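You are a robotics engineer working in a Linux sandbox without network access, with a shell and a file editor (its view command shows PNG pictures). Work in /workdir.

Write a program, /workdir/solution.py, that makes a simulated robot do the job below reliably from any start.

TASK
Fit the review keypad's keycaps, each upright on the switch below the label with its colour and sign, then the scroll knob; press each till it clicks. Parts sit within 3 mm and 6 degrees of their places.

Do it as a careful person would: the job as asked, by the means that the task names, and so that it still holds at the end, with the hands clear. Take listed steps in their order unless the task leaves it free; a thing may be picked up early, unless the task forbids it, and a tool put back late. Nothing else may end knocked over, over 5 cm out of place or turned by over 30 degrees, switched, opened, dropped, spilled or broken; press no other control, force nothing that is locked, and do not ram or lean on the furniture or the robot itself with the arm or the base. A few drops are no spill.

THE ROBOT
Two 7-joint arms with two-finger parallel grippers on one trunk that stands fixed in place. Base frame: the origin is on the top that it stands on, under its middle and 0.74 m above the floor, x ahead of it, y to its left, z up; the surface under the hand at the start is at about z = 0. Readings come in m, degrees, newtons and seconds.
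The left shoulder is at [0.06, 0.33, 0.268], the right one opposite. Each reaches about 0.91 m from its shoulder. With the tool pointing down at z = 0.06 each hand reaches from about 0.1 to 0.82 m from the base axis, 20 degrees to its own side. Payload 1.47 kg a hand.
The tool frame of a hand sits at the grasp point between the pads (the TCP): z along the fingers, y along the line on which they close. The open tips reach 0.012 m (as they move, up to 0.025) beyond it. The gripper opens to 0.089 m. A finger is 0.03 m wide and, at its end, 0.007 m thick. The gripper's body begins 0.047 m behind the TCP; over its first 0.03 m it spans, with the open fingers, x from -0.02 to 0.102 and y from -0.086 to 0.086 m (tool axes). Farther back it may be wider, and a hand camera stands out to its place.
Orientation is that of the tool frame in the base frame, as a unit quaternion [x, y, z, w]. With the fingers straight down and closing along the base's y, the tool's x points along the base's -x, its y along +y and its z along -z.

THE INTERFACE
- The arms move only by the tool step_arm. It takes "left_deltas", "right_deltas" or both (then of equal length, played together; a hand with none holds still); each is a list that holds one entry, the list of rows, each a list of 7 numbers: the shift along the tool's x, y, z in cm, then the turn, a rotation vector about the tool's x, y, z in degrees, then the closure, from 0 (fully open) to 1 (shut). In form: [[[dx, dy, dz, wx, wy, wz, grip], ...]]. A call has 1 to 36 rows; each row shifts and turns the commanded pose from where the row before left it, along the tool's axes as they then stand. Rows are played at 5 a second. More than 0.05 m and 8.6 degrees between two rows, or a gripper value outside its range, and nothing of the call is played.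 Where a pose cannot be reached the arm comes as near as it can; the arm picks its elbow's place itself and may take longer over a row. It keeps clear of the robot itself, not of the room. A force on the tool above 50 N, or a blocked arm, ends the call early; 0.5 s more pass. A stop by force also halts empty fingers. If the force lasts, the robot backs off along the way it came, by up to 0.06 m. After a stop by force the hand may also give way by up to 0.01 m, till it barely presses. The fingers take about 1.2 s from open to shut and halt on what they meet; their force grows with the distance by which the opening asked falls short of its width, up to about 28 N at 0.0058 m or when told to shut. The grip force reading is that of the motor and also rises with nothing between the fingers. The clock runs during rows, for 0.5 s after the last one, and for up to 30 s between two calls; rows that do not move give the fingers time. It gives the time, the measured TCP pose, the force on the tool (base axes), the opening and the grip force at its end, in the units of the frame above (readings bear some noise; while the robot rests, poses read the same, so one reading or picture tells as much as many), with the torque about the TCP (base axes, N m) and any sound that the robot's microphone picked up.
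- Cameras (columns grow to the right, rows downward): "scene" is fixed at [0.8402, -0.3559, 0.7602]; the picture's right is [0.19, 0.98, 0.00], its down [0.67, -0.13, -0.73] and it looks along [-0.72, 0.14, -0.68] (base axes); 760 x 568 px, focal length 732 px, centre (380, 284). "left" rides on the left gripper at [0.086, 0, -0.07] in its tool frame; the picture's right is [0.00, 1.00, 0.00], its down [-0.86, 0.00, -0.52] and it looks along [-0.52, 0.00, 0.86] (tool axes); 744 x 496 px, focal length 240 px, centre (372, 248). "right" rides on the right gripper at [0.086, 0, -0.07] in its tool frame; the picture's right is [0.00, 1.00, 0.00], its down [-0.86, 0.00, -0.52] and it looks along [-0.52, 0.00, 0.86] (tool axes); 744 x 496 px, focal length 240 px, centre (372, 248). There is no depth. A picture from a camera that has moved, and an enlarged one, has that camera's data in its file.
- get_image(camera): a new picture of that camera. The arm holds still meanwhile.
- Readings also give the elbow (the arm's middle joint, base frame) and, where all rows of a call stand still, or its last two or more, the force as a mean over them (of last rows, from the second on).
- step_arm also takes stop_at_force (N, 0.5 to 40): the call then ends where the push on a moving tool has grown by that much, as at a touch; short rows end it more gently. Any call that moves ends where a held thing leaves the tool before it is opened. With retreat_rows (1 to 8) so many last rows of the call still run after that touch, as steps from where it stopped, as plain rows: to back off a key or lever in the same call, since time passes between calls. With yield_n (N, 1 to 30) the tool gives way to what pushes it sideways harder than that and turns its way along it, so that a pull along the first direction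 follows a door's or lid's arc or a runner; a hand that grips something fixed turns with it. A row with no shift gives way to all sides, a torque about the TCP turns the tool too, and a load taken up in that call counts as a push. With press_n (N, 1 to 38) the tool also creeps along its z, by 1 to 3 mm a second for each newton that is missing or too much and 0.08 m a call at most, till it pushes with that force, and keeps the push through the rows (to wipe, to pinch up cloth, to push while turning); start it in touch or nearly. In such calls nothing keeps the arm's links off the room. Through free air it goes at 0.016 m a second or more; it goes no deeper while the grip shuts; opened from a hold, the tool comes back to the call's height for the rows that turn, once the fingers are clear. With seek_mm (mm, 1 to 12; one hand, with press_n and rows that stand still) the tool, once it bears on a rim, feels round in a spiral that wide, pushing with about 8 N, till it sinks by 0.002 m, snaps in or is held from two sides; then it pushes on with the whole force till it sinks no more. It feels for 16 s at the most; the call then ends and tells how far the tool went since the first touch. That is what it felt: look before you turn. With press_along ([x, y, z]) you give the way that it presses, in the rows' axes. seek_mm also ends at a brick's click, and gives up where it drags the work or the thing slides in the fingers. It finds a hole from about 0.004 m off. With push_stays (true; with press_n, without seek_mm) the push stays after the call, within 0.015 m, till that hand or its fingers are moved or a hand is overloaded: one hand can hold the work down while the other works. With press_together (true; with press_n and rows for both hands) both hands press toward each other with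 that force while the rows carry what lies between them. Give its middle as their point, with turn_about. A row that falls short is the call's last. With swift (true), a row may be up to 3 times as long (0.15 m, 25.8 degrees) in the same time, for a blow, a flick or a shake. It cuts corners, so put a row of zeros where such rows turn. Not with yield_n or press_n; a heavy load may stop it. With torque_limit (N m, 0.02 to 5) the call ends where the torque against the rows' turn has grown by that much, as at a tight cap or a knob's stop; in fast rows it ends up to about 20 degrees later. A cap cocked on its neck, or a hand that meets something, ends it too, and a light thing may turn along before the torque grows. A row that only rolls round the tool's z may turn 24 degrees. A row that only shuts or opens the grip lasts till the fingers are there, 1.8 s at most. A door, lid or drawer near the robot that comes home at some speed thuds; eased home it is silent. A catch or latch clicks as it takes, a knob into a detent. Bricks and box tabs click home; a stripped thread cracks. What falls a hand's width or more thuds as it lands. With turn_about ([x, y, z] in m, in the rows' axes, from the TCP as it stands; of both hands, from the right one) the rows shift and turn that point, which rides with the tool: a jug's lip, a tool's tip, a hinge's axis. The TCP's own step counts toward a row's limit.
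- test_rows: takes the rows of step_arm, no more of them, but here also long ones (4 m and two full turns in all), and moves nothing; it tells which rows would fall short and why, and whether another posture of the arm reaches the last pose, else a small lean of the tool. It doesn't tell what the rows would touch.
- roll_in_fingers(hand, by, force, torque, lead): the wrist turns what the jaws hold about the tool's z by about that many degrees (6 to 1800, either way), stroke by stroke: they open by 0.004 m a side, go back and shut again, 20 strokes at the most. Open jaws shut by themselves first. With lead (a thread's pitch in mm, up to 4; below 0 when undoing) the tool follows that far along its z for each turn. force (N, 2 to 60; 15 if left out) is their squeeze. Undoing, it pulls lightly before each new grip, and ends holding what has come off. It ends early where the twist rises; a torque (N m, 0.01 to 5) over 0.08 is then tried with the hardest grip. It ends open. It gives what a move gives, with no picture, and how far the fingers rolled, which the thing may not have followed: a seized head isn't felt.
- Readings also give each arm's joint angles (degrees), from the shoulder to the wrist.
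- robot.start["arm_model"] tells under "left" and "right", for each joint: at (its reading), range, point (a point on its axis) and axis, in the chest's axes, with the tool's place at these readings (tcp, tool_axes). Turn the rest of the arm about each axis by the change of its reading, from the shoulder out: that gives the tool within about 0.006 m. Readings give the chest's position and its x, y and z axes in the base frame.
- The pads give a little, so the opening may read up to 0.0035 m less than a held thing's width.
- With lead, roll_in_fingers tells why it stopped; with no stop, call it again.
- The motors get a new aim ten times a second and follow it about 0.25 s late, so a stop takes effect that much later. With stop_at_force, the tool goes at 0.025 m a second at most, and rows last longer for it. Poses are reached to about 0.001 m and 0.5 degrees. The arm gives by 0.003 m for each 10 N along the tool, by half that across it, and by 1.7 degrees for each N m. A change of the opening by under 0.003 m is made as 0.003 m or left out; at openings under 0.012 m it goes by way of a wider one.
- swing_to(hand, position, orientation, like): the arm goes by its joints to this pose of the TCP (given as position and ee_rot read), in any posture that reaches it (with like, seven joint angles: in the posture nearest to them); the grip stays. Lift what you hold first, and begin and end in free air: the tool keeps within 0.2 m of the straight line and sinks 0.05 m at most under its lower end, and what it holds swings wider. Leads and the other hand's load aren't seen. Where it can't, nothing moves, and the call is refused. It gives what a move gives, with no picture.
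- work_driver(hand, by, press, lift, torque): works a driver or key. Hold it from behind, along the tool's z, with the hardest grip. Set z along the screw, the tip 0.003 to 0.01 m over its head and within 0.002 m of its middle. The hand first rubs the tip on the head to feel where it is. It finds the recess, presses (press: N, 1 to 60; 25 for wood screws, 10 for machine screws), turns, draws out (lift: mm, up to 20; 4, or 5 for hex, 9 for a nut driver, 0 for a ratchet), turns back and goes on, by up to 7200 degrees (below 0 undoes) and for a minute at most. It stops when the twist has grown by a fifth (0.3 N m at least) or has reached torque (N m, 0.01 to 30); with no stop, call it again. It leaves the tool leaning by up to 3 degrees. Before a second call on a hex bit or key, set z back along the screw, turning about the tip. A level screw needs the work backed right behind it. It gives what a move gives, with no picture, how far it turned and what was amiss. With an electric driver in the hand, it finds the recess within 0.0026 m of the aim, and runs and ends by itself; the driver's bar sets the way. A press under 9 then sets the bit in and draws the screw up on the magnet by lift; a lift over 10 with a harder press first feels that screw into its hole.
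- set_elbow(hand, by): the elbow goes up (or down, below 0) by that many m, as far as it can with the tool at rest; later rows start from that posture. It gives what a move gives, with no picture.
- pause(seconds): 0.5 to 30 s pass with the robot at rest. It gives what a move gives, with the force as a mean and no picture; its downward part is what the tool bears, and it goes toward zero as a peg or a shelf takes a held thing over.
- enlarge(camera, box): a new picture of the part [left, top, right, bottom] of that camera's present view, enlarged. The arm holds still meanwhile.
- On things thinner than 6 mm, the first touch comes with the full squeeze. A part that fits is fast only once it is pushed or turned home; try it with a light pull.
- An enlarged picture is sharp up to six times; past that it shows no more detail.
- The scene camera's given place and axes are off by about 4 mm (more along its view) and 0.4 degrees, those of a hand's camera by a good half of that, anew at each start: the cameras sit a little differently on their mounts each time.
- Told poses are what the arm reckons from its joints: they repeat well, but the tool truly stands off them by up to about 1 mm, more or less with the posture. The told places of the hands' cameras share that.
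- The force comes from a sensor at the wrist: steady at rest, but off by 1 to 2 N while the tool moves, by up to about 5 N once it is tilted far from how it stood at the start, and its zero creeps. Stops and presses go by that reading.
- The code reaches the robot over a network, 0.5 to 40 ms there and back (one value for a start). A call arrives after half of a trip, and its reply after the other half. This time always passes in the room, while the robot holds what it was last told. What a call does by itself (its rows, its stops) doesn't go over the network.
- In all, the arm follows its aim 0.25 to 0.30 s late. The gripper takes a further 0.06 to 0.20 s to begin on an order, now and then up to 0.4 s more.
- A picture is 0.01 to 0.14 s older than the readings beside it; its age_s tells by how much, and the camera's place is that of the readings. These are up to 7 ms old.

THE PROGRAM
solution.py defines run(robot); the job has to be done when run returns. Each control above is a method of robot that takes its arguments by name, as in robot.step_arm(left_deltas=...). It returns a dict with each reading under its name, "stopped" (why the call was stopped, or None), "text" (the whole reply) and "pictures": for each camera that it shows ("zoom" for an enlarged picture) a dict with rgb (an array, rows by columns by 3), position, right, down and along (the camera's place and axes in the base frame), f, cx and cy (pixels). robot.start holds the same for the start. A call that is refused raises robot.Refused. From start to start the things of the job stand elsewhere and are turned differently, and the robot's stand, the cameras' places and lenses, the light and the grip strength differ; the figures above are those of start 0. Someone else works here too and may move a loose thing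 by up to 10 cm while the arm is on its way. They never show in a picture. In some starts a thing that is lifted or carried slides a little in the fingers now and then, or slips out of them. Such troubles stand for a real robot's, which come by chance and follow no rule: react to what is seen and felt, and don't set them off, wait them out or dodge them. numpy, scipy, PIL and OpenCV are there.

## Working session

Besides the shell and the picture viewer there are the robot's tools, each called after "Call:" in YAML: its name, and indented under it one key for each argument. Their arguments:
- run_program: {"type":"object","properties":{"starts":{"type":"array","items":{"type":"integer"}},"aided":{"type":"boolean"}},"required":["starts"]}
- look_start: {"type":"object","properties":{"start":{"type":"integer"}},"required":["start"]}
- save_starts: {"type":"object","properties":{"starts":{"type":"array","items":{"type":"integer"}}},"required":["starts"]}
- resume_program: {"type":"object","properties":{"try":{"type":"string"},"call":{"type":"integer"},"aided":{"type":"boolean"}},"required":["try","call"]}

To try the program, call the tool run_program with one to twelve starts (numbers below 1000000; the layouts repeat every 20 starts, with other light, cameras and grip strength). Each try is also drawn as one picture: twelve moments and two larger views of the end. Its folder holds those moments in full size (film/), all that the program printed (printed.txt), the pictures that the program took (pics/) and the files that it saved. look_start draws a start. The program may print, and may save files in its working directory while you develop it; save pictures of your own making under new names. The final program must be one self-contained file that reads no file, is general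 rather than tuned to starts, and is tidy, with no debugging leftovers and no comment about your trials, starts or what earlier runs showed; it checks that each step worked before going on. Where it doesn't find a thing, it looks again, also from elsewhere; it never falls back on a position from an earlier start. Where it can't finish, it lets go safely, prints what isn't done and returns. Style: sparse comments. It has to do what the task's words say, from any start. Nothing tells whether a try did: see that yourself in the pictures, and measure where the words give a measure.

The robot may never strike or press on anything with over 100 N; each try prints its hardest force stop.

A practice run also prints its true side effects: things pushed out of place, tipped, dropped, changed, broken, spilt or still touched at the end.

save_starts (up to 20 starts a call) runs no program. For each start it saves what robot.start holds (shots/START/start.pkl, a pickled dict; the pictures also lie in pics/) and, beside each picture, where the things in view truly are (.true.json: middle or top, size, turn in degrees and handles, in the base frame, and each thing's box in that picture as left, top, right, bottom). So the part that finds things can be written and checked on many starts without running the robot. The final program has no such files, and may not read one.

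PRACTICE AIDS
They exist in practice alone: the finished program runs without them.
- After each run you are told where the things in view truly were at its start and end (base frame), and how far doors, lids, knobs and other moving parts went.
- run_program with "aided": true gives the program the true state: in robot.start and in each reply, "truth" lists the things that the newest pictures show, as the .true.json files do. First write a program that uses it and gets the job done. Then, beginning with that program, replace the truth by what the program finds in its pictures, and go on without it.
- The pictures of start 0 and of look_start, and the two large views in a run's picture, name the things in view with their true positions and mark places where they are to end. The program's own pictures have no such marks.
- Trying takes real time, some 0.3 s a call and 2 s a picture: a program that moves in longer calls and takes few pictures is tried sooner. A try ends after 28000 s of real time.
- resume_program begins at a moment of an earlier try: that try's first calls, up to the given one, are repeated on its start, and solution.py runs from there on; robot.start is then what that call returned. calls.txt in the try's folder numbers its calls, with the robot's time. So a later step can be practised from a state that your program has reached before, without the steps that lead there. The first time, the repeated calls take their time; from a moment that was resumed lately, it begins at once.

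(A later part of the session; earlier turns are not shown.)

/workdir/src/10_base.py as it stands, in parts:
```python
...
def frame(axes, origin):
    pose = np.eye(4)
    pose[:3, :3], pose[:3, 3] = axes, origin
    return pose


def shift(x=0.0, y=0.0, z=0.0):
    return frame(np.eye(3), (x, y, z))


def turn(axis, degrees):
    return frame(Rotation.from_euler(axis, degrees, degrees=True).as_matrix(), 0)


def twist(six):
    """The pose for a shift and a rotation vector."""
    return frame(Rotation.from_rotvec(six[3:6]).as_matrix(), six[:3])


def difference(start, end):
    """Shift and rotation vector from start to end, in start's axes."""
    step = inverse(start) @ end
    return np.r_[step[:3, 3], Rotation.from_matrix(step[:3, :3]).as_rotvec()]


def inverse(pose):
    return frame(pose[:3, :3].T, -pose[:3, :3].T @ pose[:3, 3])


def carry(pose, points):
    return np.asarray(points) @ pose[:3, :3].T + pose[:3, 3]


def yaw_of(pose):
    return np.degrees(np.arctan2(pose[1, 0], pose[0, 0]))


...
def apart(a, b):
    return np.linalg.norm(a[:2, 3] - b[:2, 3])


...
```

View /workdir/dev/o.png

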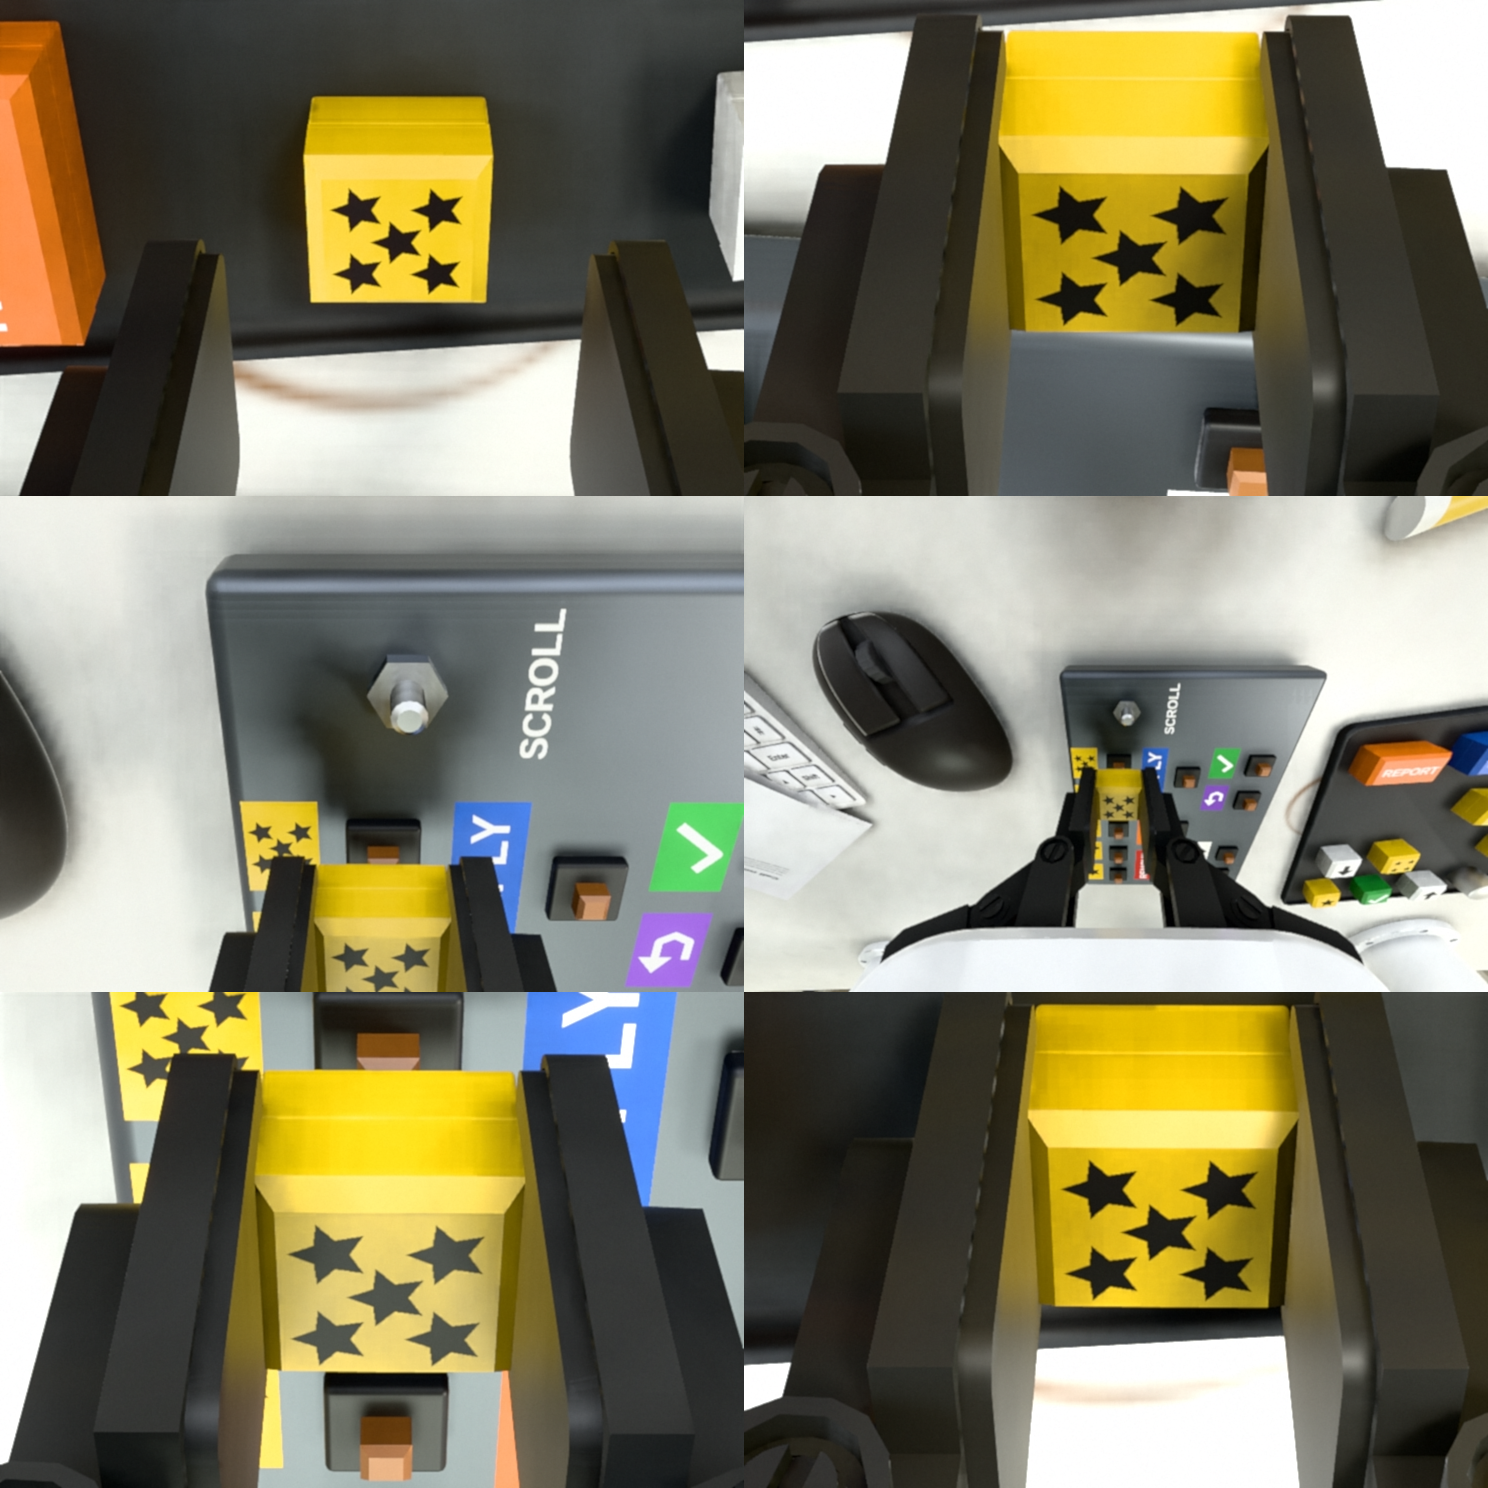

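```bash
cd /workdir; cat > src/30_vision.py <<'EOF'
# ---------------------------------------------------------------- pictures

@dataclass
class View:
    rgb: np.ndarray
    f: float
    centre: np.ndarray
    pose: np.ndarray        # of the camera: x right, y down, z along

    def project(self, points):
        local = carry(inverse(self.pose), points)
        return self.centre + self.f * local[..., :2] / np.maximum(local[..., 2:], MM)

    def grain(self, point):
        """The size of a pixel at that point."""
        return max(carry(inverse(self.pose), point)[2], MM) / self.f

    def flat(self, plane, size, pitch):
        """The picture as it lies on a plane, seen from straight above."""
        x, y = grid(size, pitch)
        where = (self.project(carry(plane, np.dstack([x, y, 0 * x]))) - 0.5).astype(np.float32)
        blur = max(0.4 * pitch / self.grain(plane[:3, 3]), 0.3)
        source = cv2.GaussianBlur(self.rgb.astype(np.float32), (0, 0), blur)
        return cv2.remap(source, where, None, cv2.INTER_CUBIC, borderMode=cv2.BORDER_CONSTANT)


def grid(size, pitch):
    """The x and y of each pixel of a flat picture."""
    x, y = (pitch * (np.arange(n) - (n - 1) / 2) for n in np.round(np.divide(size, pitch)).astype(int))
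    return np.meshgrid(x, -y)


@dataclass
class Edges:
    """Points on a thing's outlines, which run anticlockwise."""
    points: np.ndarray
    tangents: np.ndarray
    contrast: np.ndarray    # the colour inside less that outside; zero where unknown

    def __add__(self, other):
        return Edges(*map(np.vstack, zip(vars(self).values(), vars(other).values())))

    def __getitem__(self, which):
        return Edges(self.points[which], self.tangents[which], self.contrast[which])


def line(start, end, count, contrast=(0, 0, 0)):
    along = np.subtract(end, start)
    points = start + np.outer(np.linspace(0.12, 0.88, count), along)
    return Edges(points, np.tile(along / np.linalg.norm(along), (count, 1)), np.tile(contrast, (count, 1)))


def rectangle(x, y, z, width, depth, count, contrast=(0, 0, 0)):
    corners = [np.array([x + i * width / 2, y + j * depth / 2, z]) for i, j in ((1, -1), (1, 1), (-1, 1), (-1, -1))]
    sides = [line(a, b, count, contrast) for a, b in zip(corners, corners[1:] + corners[:1])]
    return sum(sides[1:], sides[0])


def circle(z, radius, count):
    angles = np.linspace(0, 2 * np.pi, count, endpoint=False)
    cos, sin, none = np.cos(angles), np.sin(angles), 0 * angles
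    return Edges(np.c_[radius * cos, radius * sin, none + z], np.c_[-sin, cos, none], np.zeros((count, 3)))


def hidden(points, eye, boxes):
    """Which points lie behind one of the boxes (pose of the middle, size)."""
    result = np.zeros(len(points), bool)
    for pose, size in boxes:
        start = carry(inverse(pose), eye)
        ray = carry(inverse(pose), points) - start + 1e-12
        near, far = (-np.divide(size, 2) - start) / ray, (np.divide(size, 2) - start) / ray
        enters, leaves = np.minimum(near, far).max(1), np.maximum(near, far).min(1)
        result |= (enters < leaves) & (enters < 1) & (leaves > 0)
    return result


def trace(view, light, pose, edges, reach):
    """Finds each edge point in the picture: its pixel, its outward normal and whether it shows."""
    points = carry(pose, edges.points)
    pixels = view.project(points)
    along = view.project(points + MM * edges.tangents @ pose[:3, :3].T) - pixels
    normals = np.c_[-along[:, 1], along[:, 0]] / np.linalg.norm(along, axis=1, keepdims=True)
    steps, stride = np.linspace(-1, 1, 41, retstep=True)
    span = max(reach / view.grain(pose[:3, 3]), 2.5)
    where = (pixels[:, None] + span * steps[:, None] * normals[:, None] - 0.5).astype(np.float32)
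    gap = np.float32(max(1, span * stride) * normals[:, None])
    inner, outer = (cv2.remap(light, where + side * gap, None, cv2.INTER_LINEAR, borderValue=[np.nan] * 3)
                    for side in (-1, 1))
    change = np.nan_to_num(inner - outer)
    known = np.linalg.norm(edges.contrast, axis=1, keepdims=True)
    response = np.where(known > 0, np.einsum("nkc,nc->nk", change, edges.contrast / (known + 1e-9)),
                        np.linalg.norm(change, axis=2))
    best = (response * (1 - 0.5 * steps ** 2)).argmax(1)
    near = abs(steps - steps[best, None]) * span < 2.5
    peak = np.where(near, response, 0).max(1)
    weights = near * np.maximum(response - 0.6 * peak[:, None], 0)
    offsets = span * (weights @ steps) / (weights.sum(1) + 1e-9)
    shows = np.isfinite(inner + outer).all((1, 2)) & (peak > 4) & (best > 0) & (best < len(steps) - 1)
    return pixels + offsets[:, None] * normals, normals, shows


def fit(view, guess, edges, leeway, reaches, start=None):
    """Lays the edges onto the picture, within the leeway (m and rad) about the guess.

    Gives the pose and which of the edge points agree with it."""
    light = cv2.GaussianBlur(np.float32(255 * (view.rgb / 255) ** GAMMA), (0, 0), 0.8)
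    leeway = np.r_[leeway, GLARE]
    state = np.r_[np.zeros(6) if start is None else difference(guess, start), 0] / leeway
    glare = np.sign(edges.contrast.sum(1))

    def misses(state):
        pose = guess @ twist(state * leeway)
        return ((pixels - view.project(carry(pose, edges.points))) * normals).sum(1) - state[6] * leeway[6] * glare

    def residuals(state):
        off = misses(state)[shows] / tolerance
        return np.r_[np.sign(off) * np.sqrt(np.log1p(off ** 2)), state]

    for reach in reaches:
        pixels, normals, shows = trace(view, light, guess @ twist(state * leeway), edges, reach)
        tolerance = max(0.15 * reach / view.grain(guess[:3, 3]), 0.5)
        state = least_squares(residuals, state, max_nfev=25).x
    fit.info = (state[6] * leeway[6], np.median(abs(misses(state)[shows])) if shows.any() else 9)
    return guess @ twist(state * leeway), shows & (abs(misses(state)) < 2.5 * tolerance)
GAMMA, GLARE = 1.0, 0.7
EOF
cat > dev/env.py <<'EOF'
import pickle,json,time,glob,sys,os
for _f in sorted(glob.glob('/workdir/src/[1-9]*.py')): exec(compile(open(_f).read(),_f,'exec'))
np.set_printoptions(precision=2,suppress=True,linewidth=190)
NAMES='one-star two-star three-star four-star five-star remove report reply up down undo done'.split()
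def V(p): return View(p['rgb'],p['f'],np.array([p['cx'],p['cy']]),frame(Rotation.from_matrix(np.c_[p['right'],p['down'],p['along']]).as_matrix(),p['position']))
def truth(s):
    T={}
    for f in glob.glob(f'/workdir/shots/{s%20}/pics/*.true.json'):
        for t in json.load(open(f))['things']:
            if 'tray' not in t['name'] and 'yaw' in t: T[t['name'].split()[0]]=t
    P={k:shift(*t['centre'][:2],0.02 if k=='review' else t['foot_top_z'][1])@turn('z',t['yaw']) for k,t in T.items()}
    return P
def show(p): return '%s yaw %.2f tilt %s'%(p[:3,3]*1000,yaw_of(p),np.degrees(p[2,:2]))
def save(n,im): cv2.imwrite('/workdir/dev/'+n,np.clip(im[...,::-1] if im.ndim==3 else im,0,255).astype(np.uint8))
EOF
cat > dev/t1.py <<'EOF'
exec(open('/workdir/dev/env.py').read())
L=pickle.load(open('/workdir/runs/006_start7/log.pkl','rb'));T=truth(7)
E=[rectangle(x*MM,y*MM+LABEL_RISE,0,w*MM,LABEL_HEIGHT,8,(1,1,1)) for x,y,w in SWITCHES];E=sum(E[1:],E[0])
for GAMMA in (1,1.6,2.2):
  print(GAMMA)
  for l in L[:7]:
    for k in ('full','zoom'):
        t=time.time();p,ok=fit(V(l[k]),T['review'],E,[.005]*3+[.02]*3,(.005,.003,.0015,.0008))
        print(k,round(l[k]['f']),show(p),ok.sum(),np.array(fit.info),'%.2fs'%(time.time()-t))
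EOF
python dev/t1.py
```

```text
1
full 240 [345.9  -39.7   19.92] yaw -5.81 tilt [-0.33 -0.5 ] 354 [0.47 0.16] 0.07s
zoom 683 [345.97 -39.64  20.26] yaw -5.82 tilt [-0.27 -0.03] 384 [0.48 0.08] 0.04s
full 240 [345.99 -39.12  21.7 ] yaw -5.84 tilt [-0.01 -1.56] 252 [0.6  0.16] 0.05s
zoom 746 [346.13 -39.11  20.33] yaw -5.78 tilt [-0.54 -0.15] 188 [0.69 0.16] 0.03s
full 240 [346.49 -39.35  20.4 ] yaw -5.79 tilt [-0.29 -0.06] 224 [0.48 0.08] 0.05s
zoom 743 [346.28 -39.09  20.62] yaw -5.79 tilt [-0.2  -0.13] 144 [0.58 0.07] 0.05s
full 240 [345.99 -39.22  20.25] yaw -5.78 tilt [-0.39 -0.18] 354 [0.49 0.12] 0.04s
zoom 743 [346.03 -39.17  20.47] yaw -5.81 tilt [-0.15 -0.07] 90 [0.44 0.07] 0.03s
full 240 [346.44 -39.22  20.07] yaw -5.81 tilt [-0.13 -0.47] 328 [0.58 0.14] 0.04s
zoom 746 [346.42 -39.17  19.83] yaw -5.79 tilt [-0.35 -0.23] 112 [0.52 0.09] 0.04s
full 240 [346.09 -38.97  20.65] yaw -5.77 tilt [-0.26 -0.13] 275 [0.48 0.15] 0.04s
zoom 1049 [346.13 -39.05  20.82] yaw -5.78 tilt [-0.36 -0.12] 160 [0.39 0.07] 0.03s
full 240 [345.96 -39.22  19.81] yaw -5.78 tilt [-0.38 -0.  ] 296 [0.6  0.12] 0.04s
zoom 983 [346.01 -39.34  19.89] yaw -5.79 tilt [-0.35 -0.06] 260 [0.61 0.1 ] 0.04s
1.6
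full 240 [345.91 -39.68  19.96] yaw -5.81 tilt [-0.38 -0.41] 353 [0.31 0.15] 0.04s
zoom 683 [345.97 -39.64  20.25] yaw -5.82 tilt [-0.31 -0.01] 384 [0.35 0.07] 0.04s
full 240 [346.02 -39.1   21.19] yaw -5.81 tilt [-0.03 -1.03] 256 [0.43 0.12] 0.05s
zoom 746 [346.12 -39.11  20.35] yaw -5.79 tilt [-0.45 -0.12] 188 [0.58 0.12] 0.04s
full 240 [346.48 -39.34  20.25] yaw -5.81 tilt [-0.24  0.15] 231 [0.32 0.07] 0.05s
zoom 743 [346.27 -39.09  20.55] yaw -5.79 tilt [-0.22 -0.06] 144 [0.49 0.06] 0.03s
full 240 [346.   -39.21  20.25] yaw -5.78 tilt [-0.4  -0.18] 358 [0.35 0.12] 0.04s
zoom 743 [346.03 -39.17  20.45] yaw -5.81 tilt [-0.1 -0.1] 90 [0.29 0.07] 0.04s
full 240 [346.43 -39.22  20.07] yaw -5.82 tilt [-0.16 -0.43] 344 [0.42 0.14] 0.05s
zoom 746 [346.42 -39.17  19.85] yaw -5.78 tilt [-0.4  -0.12] 112 [0.38 0.08] 0.03s
full 240 [346.09 -38.98  20.67] yaw -5.76 tilt [-0.27 -0.11] 280 [0.32 0.11] 0.04s
zoom 1049 [346.13 -39.05  20.82] yaw -5.77 tilt [-0.37 -0.13] 161 [0.25 0.09] 0.03s
full 240 [345.96 -39.24  19.87] yaw -5.78 tilt [-0.39 -0.09] 307 [0.4 0.1] 0.04s
zoom 983 [346.01 -39.34  19.9 ] yaw -5.79 tilt [-0.34 -0.08] 260 [0.43 0.09] 0.04s
2.2
full 240 [345.92 -39.66  20.  ] yaw -5.81 tilt [-0.38 -0.34] 354 [0.16 0.13] 0.04s
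zoom 683 [345.97 -39.64  20.24] yaw -5.82 tilt [-0.31 -0.01] 384 [0.21 0.08] 0.04s
full 240 [346.04 -39.11  20.69] yaw -5.79 tilt [-0.11 -0.46] 256 [0.24 0.09] 0.04s
zoom 746 [346.11 -39.12  20.35] yaw -5.79 tilt [-0.37 -0.08] 188 [0.47 0.1 ] 0.03s
full 240 [346.47 -39.32  20.25] yaw -5.81 tilt [-0.28  0.13] 237 [0.19 0.09] 0.05s
zoom 743 [346.27 -39.09  20.49] yaw -5.80 tilt [-0.23 -0.01] 144 [0.39 0.06] 0.03s
full 240 [346.   -39.2   20.26] yaw -5.78 tilt [-0.41 -0.16] 364 [0.23 0.13] 0.04s
zoom 743 [346.03 -39.17  20.43] yaw -5.80 tilt [-0.07 -0.14] 90 [0.15 0.06] 0.03s
full 240 [346.42 -39.21  20.01] yaw -5.82 tilt [-0.16 -0.33] 357 [0.27 0.15] 0.04s
zoom 746 [346.42 -39.17  19.88] yaw -5.78 tilt [-0.42 -0.01] 112 [0.26 0.09] 0.04s
full 240 [346.08 -38.97  20.65] yaw -5.76 tilt [-0.3  -0.12] 276 [0.16 0.11] 0.04s
zoom 1049 [346.13 -39.05  20.81] yaw -5.77 tilt [-0.38 -0.14] 162 [0.1  0.11] 0.04s
full 240 [345.96 -39.23  19.9 ] yaw -5.77 tilt [-0.36 -0.16] 320 [0.23 0.12] 0.04s
zoom 983 [346.01 -39.34  19.91] yaw -5.79 tilt [-0.33 -0.09] 260 [0.27 0.11] 0.03s
```

```bash
cd /workdir; python - <<'EOF'
exec(open('/workdir/dev/env.py').read())
np.set_printoptions(precision=6)
for s in (0,3,7,12):
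    d=pickle.load(open(f'shots/{s}/start.pkl','rb'))
    p=d['pictures']['right']
    print({k:v for k,v in p.items() if k!='rgb'},d['right_position'],d['right_ee_rot'])
    tool=frame(Rotation.from_quat(d['right_ee_rot']).as_matrix(),d['right_position'])
    print((inverse(tool)@V(p).pose)[:3])
print([k for k in d])
print(d['text'][:1500])
EOF
cat runs/011_start7/printed.txt | tail -22; cat runs/011_start7/calls.txt | tail -5
```

```text
{'position': array([ 0.3216, -0.494 ,  0.3913]), 'right': array([0.001 , 1.    , 0.0004]), 'down': array([ 0.8564, -0.0011,  0.5163]), 'along': array([ 0.5163, -0.0002, -0.8564]), 'f': 239.7, 'cx': 372.0, 'cy': 248.0, 'age_s': 0.035} [0.4078, -0.4944, 0.3209] [0.0, 1.0, 0.0, 0.0]
[[-0.001023 -0.856405 -0.516303  0.0862  ]
 [ 0.999999 -0.001081 -0.000187  0.0004  ]
 [-0.000398 -0.516303  0.856406 -0.0704  ]]
{'position': array([ 0.1997, -0.4017,  0.3226]), 'right': array([-0.001 ,  1.    ,  0.0011]), 'down': array([0.8561, 0.0003, 0.5169]), 'along': array([ 0.5169,  0.0015, -0.8561]), 'f': 239.7, 'cx': 372.0, 'cy': 248.0, 'age_s': 0.04} [0.286, -0.4015, 0.2525] [0.0, 1.0, 0.0, 0.0]
[[ 0.001016 -0.85606  -0.516875  0.0863  ]
 [ 0.999999  0.000294  0.001479 -0.0002  ]
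 [-0.001114 -0.516876  0.856059 -0.0701  ]]
{'position': array([ 0.3387, -0.4796,  0.3405]), 'right': array([-0.0025,  1.    , -0.0011]), 'down': array([0.8568, 0.0027, 0.5157]), 'along': array([ 0.5157,  0.0004, -0.8568]), 'f': 239.7, 'cx': 372.0, 'cy': 248.0, 'age_s': 0.048} [0.4238, -0.4799, 0.27] [-0.001, 1.0, 0.0, -0.001]
[[ 0.000508 -0.855745 -0.517398  0.08524 ]
 [ 0.999999  0.000992 -0.00066   0.00047 ]
 [ 0.001078 -0.517398  0.855745 -0.07033 ]]
{'position': array([ 0.2605, -0.5386,  0.4238]), 'right': array([ 0.0014,  1.    , -0.002 ]), 'down': array([ 0.8556, -0.0002,  0.5176]), 'along': array([ 0.5176, -0.0024, -0.8556]), 'f': 239.7, 'cx': 372.0, 'cy': 248.0, 'age_s': 0.042} [0.3464, -0.539, 0.3533] [0.001, 1.0, 0.0, 0.0]
[[ 0.000593 -0.855615 -0.517612  0.085901]
 [ 0.999998  0.00153  -0.001383  0.000228]
 [ 0.001975 -0.51761   0.855614 -0.0705  ]]
['stopped', 'text', 'clock', 'left_position', 'left_ee_rot', 'left_wrist_force', 'left_ft_torque', 'left_opening', 'left_finger_force', 'left_joint angles', 'left_elbow', 'right_position', 'right_ee_rot', 'right_wrist_force', 'right_ft_torque', 'right_opening', 'right_finger_force', 'right_joint angles', 'right_elbow', 'chest position', 'chest axes', 'pictures', 'arm_model']
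clock: 0.0
left_position: [0.4587, -0.063, 0.2229]
left_ee_rot: [0.001, 1.0, 0.0, 0.0]
left_wrist_force: [0.0, 0.0, 0.0]
left_ft_torque: [0.0, 0.0, 0.0]
left_opening: 0.0888
left_finger_force: 0.0
left_joint angles: [37.4, 17.6, 8.4, 95.5, -2.8, 67.1, -133.7]
left_elbow: [0.1649, 0.2399, 0.5318]
right_position: [0.3464, -0.539, 0.3533]
right_ee_rot: [0.001, 1.0, 0.0, 0.0]
right_wrist_force: [0.0, 0.0, 0.0]
right_ft_torque: [0.0, 0.0, 0.0]
right_opening: 0.0888
right_finger_force: 0.1
right_joint angles: [-52.9, -24.5, 13.0, 119.5, 5.4, 84.5, 138.5]
right_elbow: [0.0238, -0.2629, 0.556]
chest position: [-0.0, -0.0001, 0.268]
chest axes: [[1.0, 0.0, 0.0], [0.0, 1.0, 0.0], [0.0, 0.0, 1.0]]
   press 5 {'yield_n': 1} t 53.8 d [ 2.  -0.7] z 0.0577 rot [ 0.1  0.2 -0. ] Ft [-0.6  0.7 -5.6] 0.0221 None None
   press 9 {'yield_n': 1} t 55.9 d [ 2.3 -0.9] z 0.0577 rot [ 0.1  0.3 -0. ] Ft [-1.4  0.5 -9.3] 0.0221 None None
   pause t 57.0 d [ 2.4 -1. ] z 0.0577 rot [ 0.2  0.3 -0. ] Ft [-0.7  0.7 -9. ] 0.0221 None None
   up t 57.9 d [0.6 1.6] z 0.0587 rot [ 0.   0.1 -0. ] Ft [-0.2 -0.4  0.2] 0.0221 None None
above t 59.1 d [-0.2 -1.5] z 0.0607 rot [ 0.   0.1 -0. ] Ft [-0.2 -0.1  0.2] 0.0221 None None
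   press 5 {'yield_n': 1} t 61.3 d [ 0.1 -2. ] z 0.0576 rot [-0.2 -0.1 -0. ] Ft [-0.3  0.4 -5.7] 0.0221 None None
   press 9 {'yield_n': 1} t 63.4 d [ 0.4 -2.2] z 0.0576 rot [-0.1 -0.1 -0. ] Ft [-1.1  0.2 -9.3] 0.0221 None None
   pause t 64.5 d [ 0.5 -2.2] z 0.0576 rot [-0.1  0.  -0. ] Ft [-1.   0.1 -9.1] 0.0221 None None
   up t 65.4 d [-1.  -0.1] z 0.0584 rot [-0.1 -0.1 -0. ] Ft [-0.4 -0.3 -0.2] 0.0221 None None
above t 66.6 d [-1.  -0.2] z 0.0606 rot [-0.1  0.  -0. ] Ft [-0.3  0.  -0.3] 0.0221 None None
   press 5 {'yield_n': 1.5} t 68.7 d [-0.3 -0.2] z 0.0538 rot [ 0.  0. -0.] Ft [-0.5  0.2 -4.4] 0.0221 None None
   press 9 {'yield_n': 1.5} t 70.9 d [-0.2 -0.2] z 0.0537 rot [ 0.1  0.1 -0. ] Ft [-0.7  1.2 -8.3] 0.0221 None None
   pause t 71.9 d [-0.2 -0.2] z 0.0537 rot [ 0.1  0.1 -0. ] Ft [-1.   1.  -8.3] 0.0221 None None
open t 74.0 d [-0.3 -0.1] z 0.0538 rot [-0.1 -0.1 -0. ] Ft [-0.1 -0.3 -0.2] 0.0283 None None
up t 75.1 d [-1.   0.6] z 0.0657 rot [-0.1  0.  -0. ] Ft [-0.4 -0.1 -0.2] 0.0283 None None
shut t 76.6 d [-1.   0.6] z 0.0656 rot [-0.1 -0.1 -0. ] Ft [-0.6 -0.   0. ] 0.0 None None
   press 5 {'yield_n': 2} t 78.2 d [-0.9  0.2] z 0.0652 rot [ 0.1  0.1 -0. ] Ft [-0.3  0.2 -5.1] 0.0 None None
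   press 10 {'yield_n': 2} t 79.7 d [-0.9  0.1] z 0.0651 rot [ 0.1  0.1 -0. ] Ft [-1.6  0.6 -9.2] 0.0 None None
   press 14 {'yield_n': 2} t 81.3 d [-0.8  0.1] z 0.065 rot [ 0.   0.  -0.2] Ft [ -0.8   0.4 -12. ] 0.0 None None
   press 18 {'yield_n': 2} t 82.9 d [-0.9  0.1] z 0.0649 rot [ 0.2  0.1 -0.2] Ft [ -0.9   0.8 -17.1] 0.0 None None
   press 22 {'yield_n': 2} t 84.4 d [-1.3  0.3] z 0.0642 rot [ 0.2  0.2 -0. ] Ft [ -0.1   1.5 -18.7] 0.0 None snap
   up t 85.4 d [-1.3  0.3] z 0.0642 rot [ 0.2  0.2 -0. ] Ft [ -0.    1.5 -18.7] 0.0 None None
63 81.3 s step_arm
64 82.9 s step_arm
65 84.4 s step_arm
66 84.5 s enlarge
67 85.4 s step_arm
```

```bash
cd /workdir; grep -h -i -E "posture|in reach" runs/*/printed.txt | sed -E 's/[0-9.]+/N/g' | cut -c1-420 | sort | uniq -c | sort -rn | head -12; grep -h -i -E "stop|short" runs/*/printed.txt | grep -v "stop None" | cut -c1-500 | head -8
```

```text
      5 N N right hand would fall short: row N (row N: the arm would meet the robot's body; short by N m and N degrees; another posture of the arm reaches the last pose) N
      3 N N right hand would fall short: row N (row N: the arm would meet the robot's body; short by N m and N degrees; no clear posture reaches the last pose from here; it does with the tool turned by [N, N, N] degrees about the base axes) N
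      2 N N every row is in reach N
      1 {'stopped': None, 'text': 'right hand would fall short: row N (row N: joint N, N at its end (N is at the shoulder); short by N m and N degrees; another posture of the arm reaches the last pose)', 'right hand would fall short': 'row N (row N: joint N, N at its end (N is at the shoulder); short by N m and N degrees; another posture of the arm reaches the last pose)', 'truth': [{'name': 'review keypad', 'centre': [N, -N
      1 N N right hand would fall short: row N (row N: the arm would meet the robot's body; short by N m and N degrees; no clear posture reaches the last pose from here) N
      1 N N right hand would fall short: row N (row N: joint N, N at its end (N is at the shoulder); short by N m and N degrees; another posture of the arm reaches the last pose) N
      1 -N N right hand would fall short: row N (row N: the arm would meet the robot's body; short by N m and N degrees; no clear posture reaches the last pose from here; it does with the tool turned by [-N, N, N] degrees about the base axes) N
      1 -N N right hand would fall short: row N (row N: the arm would meet the robot's body; short by N m and N degrees; no clear posture reaches the last pose from here) N
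      1 -N N right hand would fall short: row N (row N: the arm would meet the robot's body; short by N m and N degrees; another posture of the arm reaches the last pose) N
      1 -N N every row is in reach N
180 0.25 right hand would fall short: row 1 (row 1: the arm would meet the robot's body; short by 0.021 m and 0.0 degrees; another posture of the arm reaches the last pose) 0.3
180 0.22 right hand would fall short: row 1 (row 1: the arm would meet the robot's body; short by 0.058 m and 0.0 degrees; no clear posture reaches the last pose from here; it does with the tool turned by [0.0, 15.0, 0.0] degrees about the base axes) 0.3
180 0.19 right hand would fall short: row 1 (row 1: the arm would meet the robot's body; short by 0.084 m and 0.0 degrees; no clear posture reaches the last pose from here; it does with the tool turned by [0.0, 30.0, 0.0] degrees about the base axes) 0.4
90 0.3 right hand would fall short: row 1 (row 1: the arm would meet the robot's body; short by 0.075 m and 49.0 degrees; another posture of the arm reaches the last pose) 1.2
90 0.25 right hand would fall short: row 1 (row 1: the arm would meet the robot's body; short by 0.098 m and 53.0 degrees; another posture of the arm reaches the last pose) 0.4
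90 0.22 right hand would fall short: row 1 (row 1: the arm would meet the robot's body; short by 0.113 m and 54.0 degrees; no clear posture reaches the last pose from here; it does with the tool turned by [0.0, 15.0, 0.0] degrees about the base axes) 0.5
90 0.19 right hand would fall short: row 1 (row 1: the arm would meet the robot's body; short by 0.127 m and 54.0 degrees; no clear posture reaches the last pose from here) 0.5
-90 0.25 right hand would fall short: row 1 (row 1: the arm would meet the robot's body; short by 0.02 m and 11.0 degrees; another posture of the arm reaches the last pose) 0.4
```

```bash
cd /workdir; python - <<'EOF'
import re
s=open('src/30_vision.py').read()
s=s.replace("GAMMA, GLARE = 1.0, 0.7\n","")
s=s.replace("np.float32(255 * (view.rgb / 255) ** GAMMA)","linear(view.rgb)")
s=s.replace("leeway = np.r_[leeway, GLARE]","leeway = np.r_[leeway, 0.3]      # the last: pixels by which bright areas look too large")
s=s.replace('''def grid(size, pitch):''','''def linear(rgb):
    return np.float32(255 * (np.maximum(rgb, 0) / 255) ** 2.2)


def grid(size, pitch):''')
s+='''

def matches(image, template, pitch, angles, least):
    """Where a template lies in a flat picture: (score, pose in its plane), best first."""
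    side = int(np.hypot(*image.shape[:2]))
    middle = (np.array(image.shape[::-1]) - 1) / 2
    grain = np.random.default_rng(0).normal(0, 2, (side, side)).astype(np.float32)
    found = []
    for angle in angles:
        warp = cv2.getRotationMatrix2D(tuple(middle), -float(angle), 1)
        warp[:, 2] += (side - 1) / 2 - middle
        turned = cv2.warpAffine(np.float32(image), warp, (side, side)) + grain
        scores = cv2.matchTemplate(turned, np.float32(template), cv2.TM_CCOEFF_NORMED)
        peaks = (scores > least) & (scores == cv2.dilate(scores, np.ones((9, 9))))
        for row, column in np.argwhere(peaks):
            y, x = pitch * (np.array([row, column]) - (np.array(scores.shape) - 1) / 2)
            found.append((scores[row, column], turn("z", angle) @ shift(x, -y)))
    return sorted(found, key=lambda match: -match[0])


def distinct(found, distance, count):
    """The best few of the (score, pose) pairs that lie apart from each other."""
    kept = []
    for match in found:
        if all(apart(match[1], other[1]) > distance for other in kept):
            kept.append(match)
        if len(kept) == count:
            break
    return kept


def rings(image, pitch, radius):
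    """Where a flat picture shows a circle of that radius: (score, pose in its plane), best first."""
    grey = cv2.GaussianBlur(image.mean(2), (0, 0), 0.8)
    slope = cv2.Sobel(grey, -1, 1, 0, scale=1 / 8) - 1j * cv2.Sobel(grey, -1, 0, 1, scale=1 / 8)
    lie = slope ** 2 / (abs(slope) ** 2 + 2 ** 2)
    x, y = grid([(2 * round(radius / pitch) + 7) * pitch] * 2, pitch)
    ring = np.exp(-((np.hypot(x, y) - radius) / (0.7 * pitch)) ** 2)
    kernel = ring / ring.sum() * np.exp(2j * np.arctan2(y, x))
    scores = sum(cv2.filter2D(np.float32(part(lie)), -1, np.float32(part(kernel))) for part in (np.real, np.imag))
    x, y = grid(np.multiply(grey.shape[::-1], pitch), pitch)
    peaks = (scores > 0.45) & (scores == cv2.dilate(scores, np.ones((9, 9))))
    return sorted(zip(scores[peaks], map(shift, x[peaks], y[peaks])), key=lambda match: -match[0])
'''
open('src/30_vision.py','w').write(s)
EOF
cat > src/40_parts.py <<'EOF'
# ---------------------------------------------------------------- the parts

class Sign:
    """A label's colour and sign, scaled to the keycap that belongs to it."""
    PITCH = 0.1 * MM

    def __init__(self, view, label, width):
        self.size = np.array([width, CAP_DEPTH]) - 2 * CAP_BEVEL
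        scale = min(self.size / (width, LABEL_HEIGHT))
        x, y = grid(self.size, self.PITCH)
        picture = view.flat(label, self.size / scale, self.PITCH / scale)
        inset = np.minimum(width / 2 - abs(x) / scale, LABEL_HEIGHT / 2 - abs(y) / scale)
        self.ground = np.median(picture[(inset > 0.6 * MM) & (inset < 1.2 * MM)], axis=0)
        picture[inset < 0.7 * MM] = self.ground
        unlike = np.linalg.norm(picture - self.ground, axis=2)
        self.ink = np.median(picture[unlike > 0.75 * unlike.max()], axis=0)
        self.towards_ink = (self.ink - self.ground) / np.linalg.norm(self.ink - self.ground)
        contrast = linear(self.ink) - linear(self.ground)
        self.cover = cv2.GaussianBlur((linear(picture) - linear(self.ground)) @ contrast / (contrast @ contrast),
                                      (0, 0), 1)
        outlines = cv2.findContours(np.uint8(self.cover > 0.5), cv2.RETR_LIST, cv2.CHAIN_APPROX_NONE)[0]
        columns, rows = np.vstack(outlines)[::6, 0].T
        down, right = (slope[rows, columns] for slope in np.gradient(self.cover))
        steepness = np.hypot(down, right)[:, None]
        outward = np.c_[-right, down, 0 * down] / steepness
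        points = np.c_[x[rows, columns], y[rows, columns], 0 * down]
        points += outward * self.PITCH * (self.cover[rows, columns, None] - 0.5) / steepness
        self.edges = Edges(points, np.cross(UP, outward), np.tile(contrast, (len(points), 1)))

    def template(self, pitch):
        x, y = grid(self.size - 0.5 * MM, pitch)
        where = np.dstack([x, -y]) / self.PITCH + (np.array(self.cover.shape[::-1]) - 1) / 2
        return cv2.remap(cv2.GaussianBlur(self.cover, (0, 0), 0.5 * pitch / self.PITCH), np.float32(where), None,
                         cv2.INTER_LINEAR)

    def has_colour(self, view, pose):
        pitch = 0.5 * MM
        seen = np.median(view.flat(pose, self.size - 0.5 * MM, pitch)[self.template(pitch) < 0.1], axis=0)
        wanted, tint = ((colour - colour.mean()) / (colour.max() + 1) for colour in (self.ground, seen))
        if np.linalg.norm(wanted) < 0.2:
            return np.linalg.norm(tint) < 0.22
        return np.linalg.norm(tint) > 0.14 and wanted @ tint > 0.85 * np.linalg.norm(wanted) * np.linalg.norm(tint)
EOF
cat > dev/t2.py <<'EOF'
exec(open('/workdir/dev/env.py').read())
L=pickle.load(open('/workdir/runs/006_start7/log.pkl','rb'));T=truth(7)
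E=[rectangle(x*MM,y*MM+LABEL_RISE,0,w*MM,LABEL_HEIGHT,8,(1,1,1)) for x,y,w in SWITCHES];E=sum(E[1:],E[0])
v=V(L[0]['zoom']);pad,ok=fit(v,T['review'],E,[.005]*3+[.02]*3,(.005,.003,.0015,.0008))
S=[Sign(v,pad@shift(x*MM,y*MM+LABEL_RISE),w*MM) for x,y,w in SWITCHES]
save('o.png',np.hstack([s.cover*255 for s in S]))
for n,s,l in zip(NAMES,S,L[7:]):
    v=V(l['zoom']);t=time.time()
    im=v.flat(T[n],(.06,.06),.3*MM)
    m=matches(im@s.towards_ink,s.template(.3*MM),.3*MM,range(0,360,5),.5)
    p,ok=fit(v,T[n]@m[0][1],s.edges,[.004]*3+[.003,.003,.1],(.001,.0006,.0004))
    alt=max([a for a,b in m if abs(yaw_of(b))>40],default=0)
    print('%-10s'%n,len(s.edges.points),'%.2f %.2f'%(m[0][0],alt),s.has_colour(v,p),show(inverse(T[n])@p),'%.2f'%ok.mean(),np.array(fit.info),'%.2fs'%(time.time()-t))
v=V(L[-1]['zoom']);print([(a,show(b)) for a,b in rings(v.flat(T['scroll'],(.06,.06),.5*MM),.5*MM,.012)])
pickle.dump(S,open('/workdir/dev/S.pkl','wb'))
EOF
python dev/t2.py
```

```text
one-star   43 0.72 0.72 True [-1.77 -1.74 -3.09] yaw 21.51 tilt [0. 0.] 0.21 [-0.05  0.69] 0.23sTraceback (most recent call last):
  File "/workdir/dev/t2.py", line 11, in <module>
    p,ok=fit(v,T[n]@m[0][1],s.edges,[.004]*3+[.003,.003,.1],(.001,.0006,.0004))
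                    ~^^^
IndexError: list index out of range
```

View /workdir/dev/o.png

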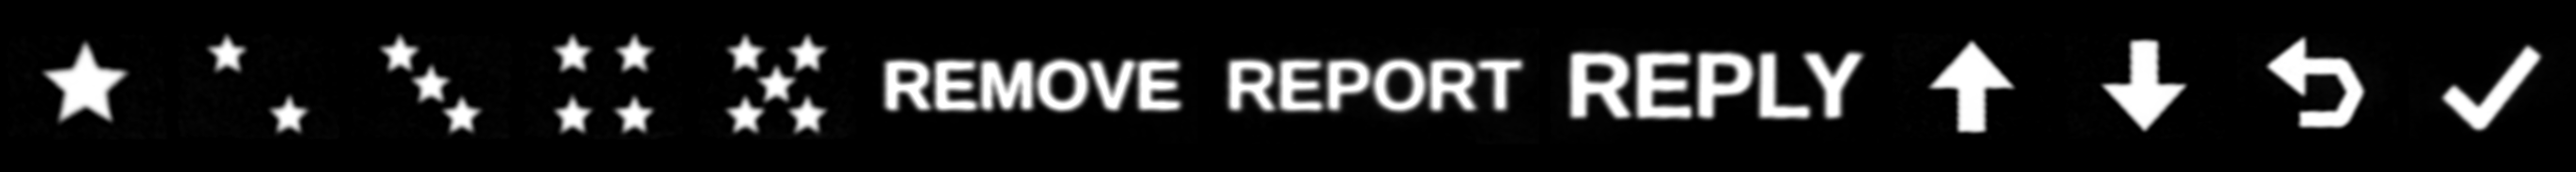

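```bash
cd /workdir; cat > dev/t3.py <<'EOF'
src=open('/workdir/dev/t2.py').read().split('for n,s,l')[0]
exec(src)
v=V(L[7]['zoom']);s=S[0];im=v.flat(T['one-star'],(.06,.06),.3*MM);t=s.template(.3*MM)
print(s.ground,s.ink,s.towards_ink,t.shape,t.dtype,t.min(),t.max(),show(T['one-star']))
g=np.float32(im@s.towards_ink);print(cv2.matchTemplate(g,t,cv2.TM_CCOEFF_NORMED).max())
o=np.zeros((200,600));o[:,:200]=im.mean(2);o[:,200:400]=g/1.7+255;o[:t.shape[0],400:400+t.shape[1]]=t*255
save('o.png',o)
EOF
python dev/t3.py
```

```text
[254.45 224.24 100.63] [59.83 50.47 34.96] [-0.72 -0.65 -0.24] (60, 60) float32 -0.021648396 1.004258 [ 212. -185.   20.] yaw -81.00 tilt [0. 0.]
0.70923096
```

View /workdir/dev/o.png

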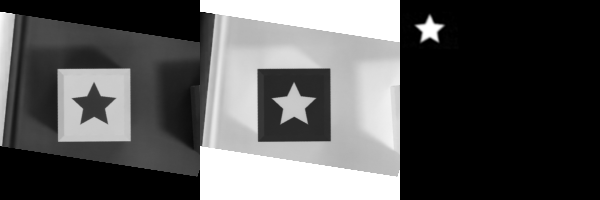

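```bash
cd /workdir; python - <<'EOF'
s=open('src/40_parts.py').read()
s=s.replace("scale = min(self.size / (width, LABEL_HEIGHT))","scale = self.size[0] / (width if width > CAP_DEPTH + MM else LABEL_HEIGHT)")
open('src/40_parts.py','w').write(s)
EOF
python dev/t2.py
```

```text
one-star   64 0.98 0.97 True [-1.61 -1.53  4.6 ] yaw 0.35 tilt [ 0. -0.] 0.95 [0.11 0.38] 0.22s
two-star   51 0.97 0.78 True [-1.9  -1.87 -1.03] yaw 0.50 tilt [ 0. -0.] 0.80 [-0.34  0.46] 0.22s
three-star 75 0.96 0.77 True [-1.04  2.04 -1.13] yaw 0.41 tilt [ 0. -0.] 0.83 [-0.59  0.48] 0.19s
four-star  100 0.96 0.83 True [-2.02 -1.1  -1.08] yaw 0.32 tilt [ 0. -0.] 0.88 [-0.46  0.41] 0.19s
five-star  126 0.96 0.83 True [-2.79 -2.09 -1.28] yaw 0.32 tilt [0. 0.] 0.87 [-0.59  0.44] 0.20s
remove     249 0.96 0.68 True [-2.38 -1.02  1.06] yaw 0.35 tilt [-0.03 -0.  ] 0.98 [-0.94  0.25] 0.19s
report     238 0.95 0.60 True [-2.61 -1.67  1.42] yaw 0.33 tilt [-0.02  0.  ] 0.97 [-0.85  0.3 ] 0.18s
reply      241 0.97 0.59 True [-2.07 -1.09  1.91] yaw 0.40 tilt [-0.03 -0.01] 1.00 [-0.34  0.29] 0.18s
up         66 0.99 0.74 True [-1.88 -1.47 -1.19] yaw 0.36 tilt [-0.  0.] 0.97 [-0.79  0.36] 0.18s
down       65 0.99 0.74 True [-2.72 -1.55 -0.91] yaw 0.30 tilt [-0. -0.] 0.98 [-0.69  0.29] 0.18s
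undo       98 0.98 0.53 True [ 0.93 -1.92 -1.65] yaw 0.49 tilt [0.01 0.01] 0.95 [-0.85  0.36] 0.18s
done       59 0.98 0.72 True [-1.95 -0.74 -1.44] yaw 0.69 tilt [0.01 0.  ] 0.97 [-0.16  0.15] 0.17s
[(np.float32(0.99719596), '[-1.75 -0.75  0.  ] yaw 0.00 tilt [0. 0.]')]
```

```bash
cd /workdir; cat > dev/t4.py <<'EOF'
exec(open('/workdir/dev/env.py').read())
S=pickle.load(open('/workdir/dev/S.pkl','rb'));T=truth(7)
L=pickle.load(open('/workdir/runs/008_start7/log.pkl','rb'))
s=S[4];out=[]
e=Edges(s.edges.points*1.213/1.2267,s.edges.tangents,s.edges.contrast)
for k in ('hover','grip'):
    v=V(L[k]);g=shift(z=.0003)@T['five-star']
    m=matches(v.flat(g,(.04,.04),.2*MM)@s.towards_ink,s.template(.2*MM),.2*MM,range(-10,11,2),.5)
    p,ok=fit(v,g@m[0][1],e,[.004,.004,.0001]+[.003,.003,.1],(.001,.0006,.0004));print(k,show(p),ok.mean(),fit.info)
    p2,ok=fit(v,g@m[0][1],e,[.004,.004,.004]+[.003,.003,.1],(.001,.0006,.0004));print(k,show(p2),ok.mean(),fit.info)
    im=cv2.resize(v.rgb,None,fx=2,fy=2,interpolation=cv2.INTER_CUBIC)
    B=rectangle(0,0,0,.0184,.0184,5)+rectangle(0,0,-.0018,.022,.022,5)+rectangle(0,0,-.016,.022,.022,5)
    for u in v.project(carry(p,B.points)): cv2.circle(im,tuple(int(a) for a in (u*2-.5)*16),24,(255,0,0),-1,cv2.LINE_AA,4)
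    out.append(im[:760,400:1200])
save('o.png',np.hstack(out))
EOF
python dev/t4.py
```

```text
hover [ 313.34 -180.08   20.28] yaw -91.77 tilt [ 0.07 -0.07] 0.9047619047619048 (np.float64(-0.3910085709267767), np.float64(0.27118518743216397))
hover [ 313.34 -179.94   20.09] yaw -91.77 tilt [ 0.03 -0.07] 0.8968253968253969 (np.float64(-0.40656976059521377), np.float64(0.300465039360319))
grip [ 312.5  -179.88   20.22] yaw -91.90 tilt [ 0.15 -0.1 ] 0.8888888888888888 (np.float64(-0.6520426993718367), np.float64(0.47906725380364135))
grip [ 312.51 -179.47   19.83] yaw -91.89 tilt [ 0.06 -0.11] 0.8888888888888888 (np.float64(-0.7104295796476078), np.float64(0.3993218295961894))
```

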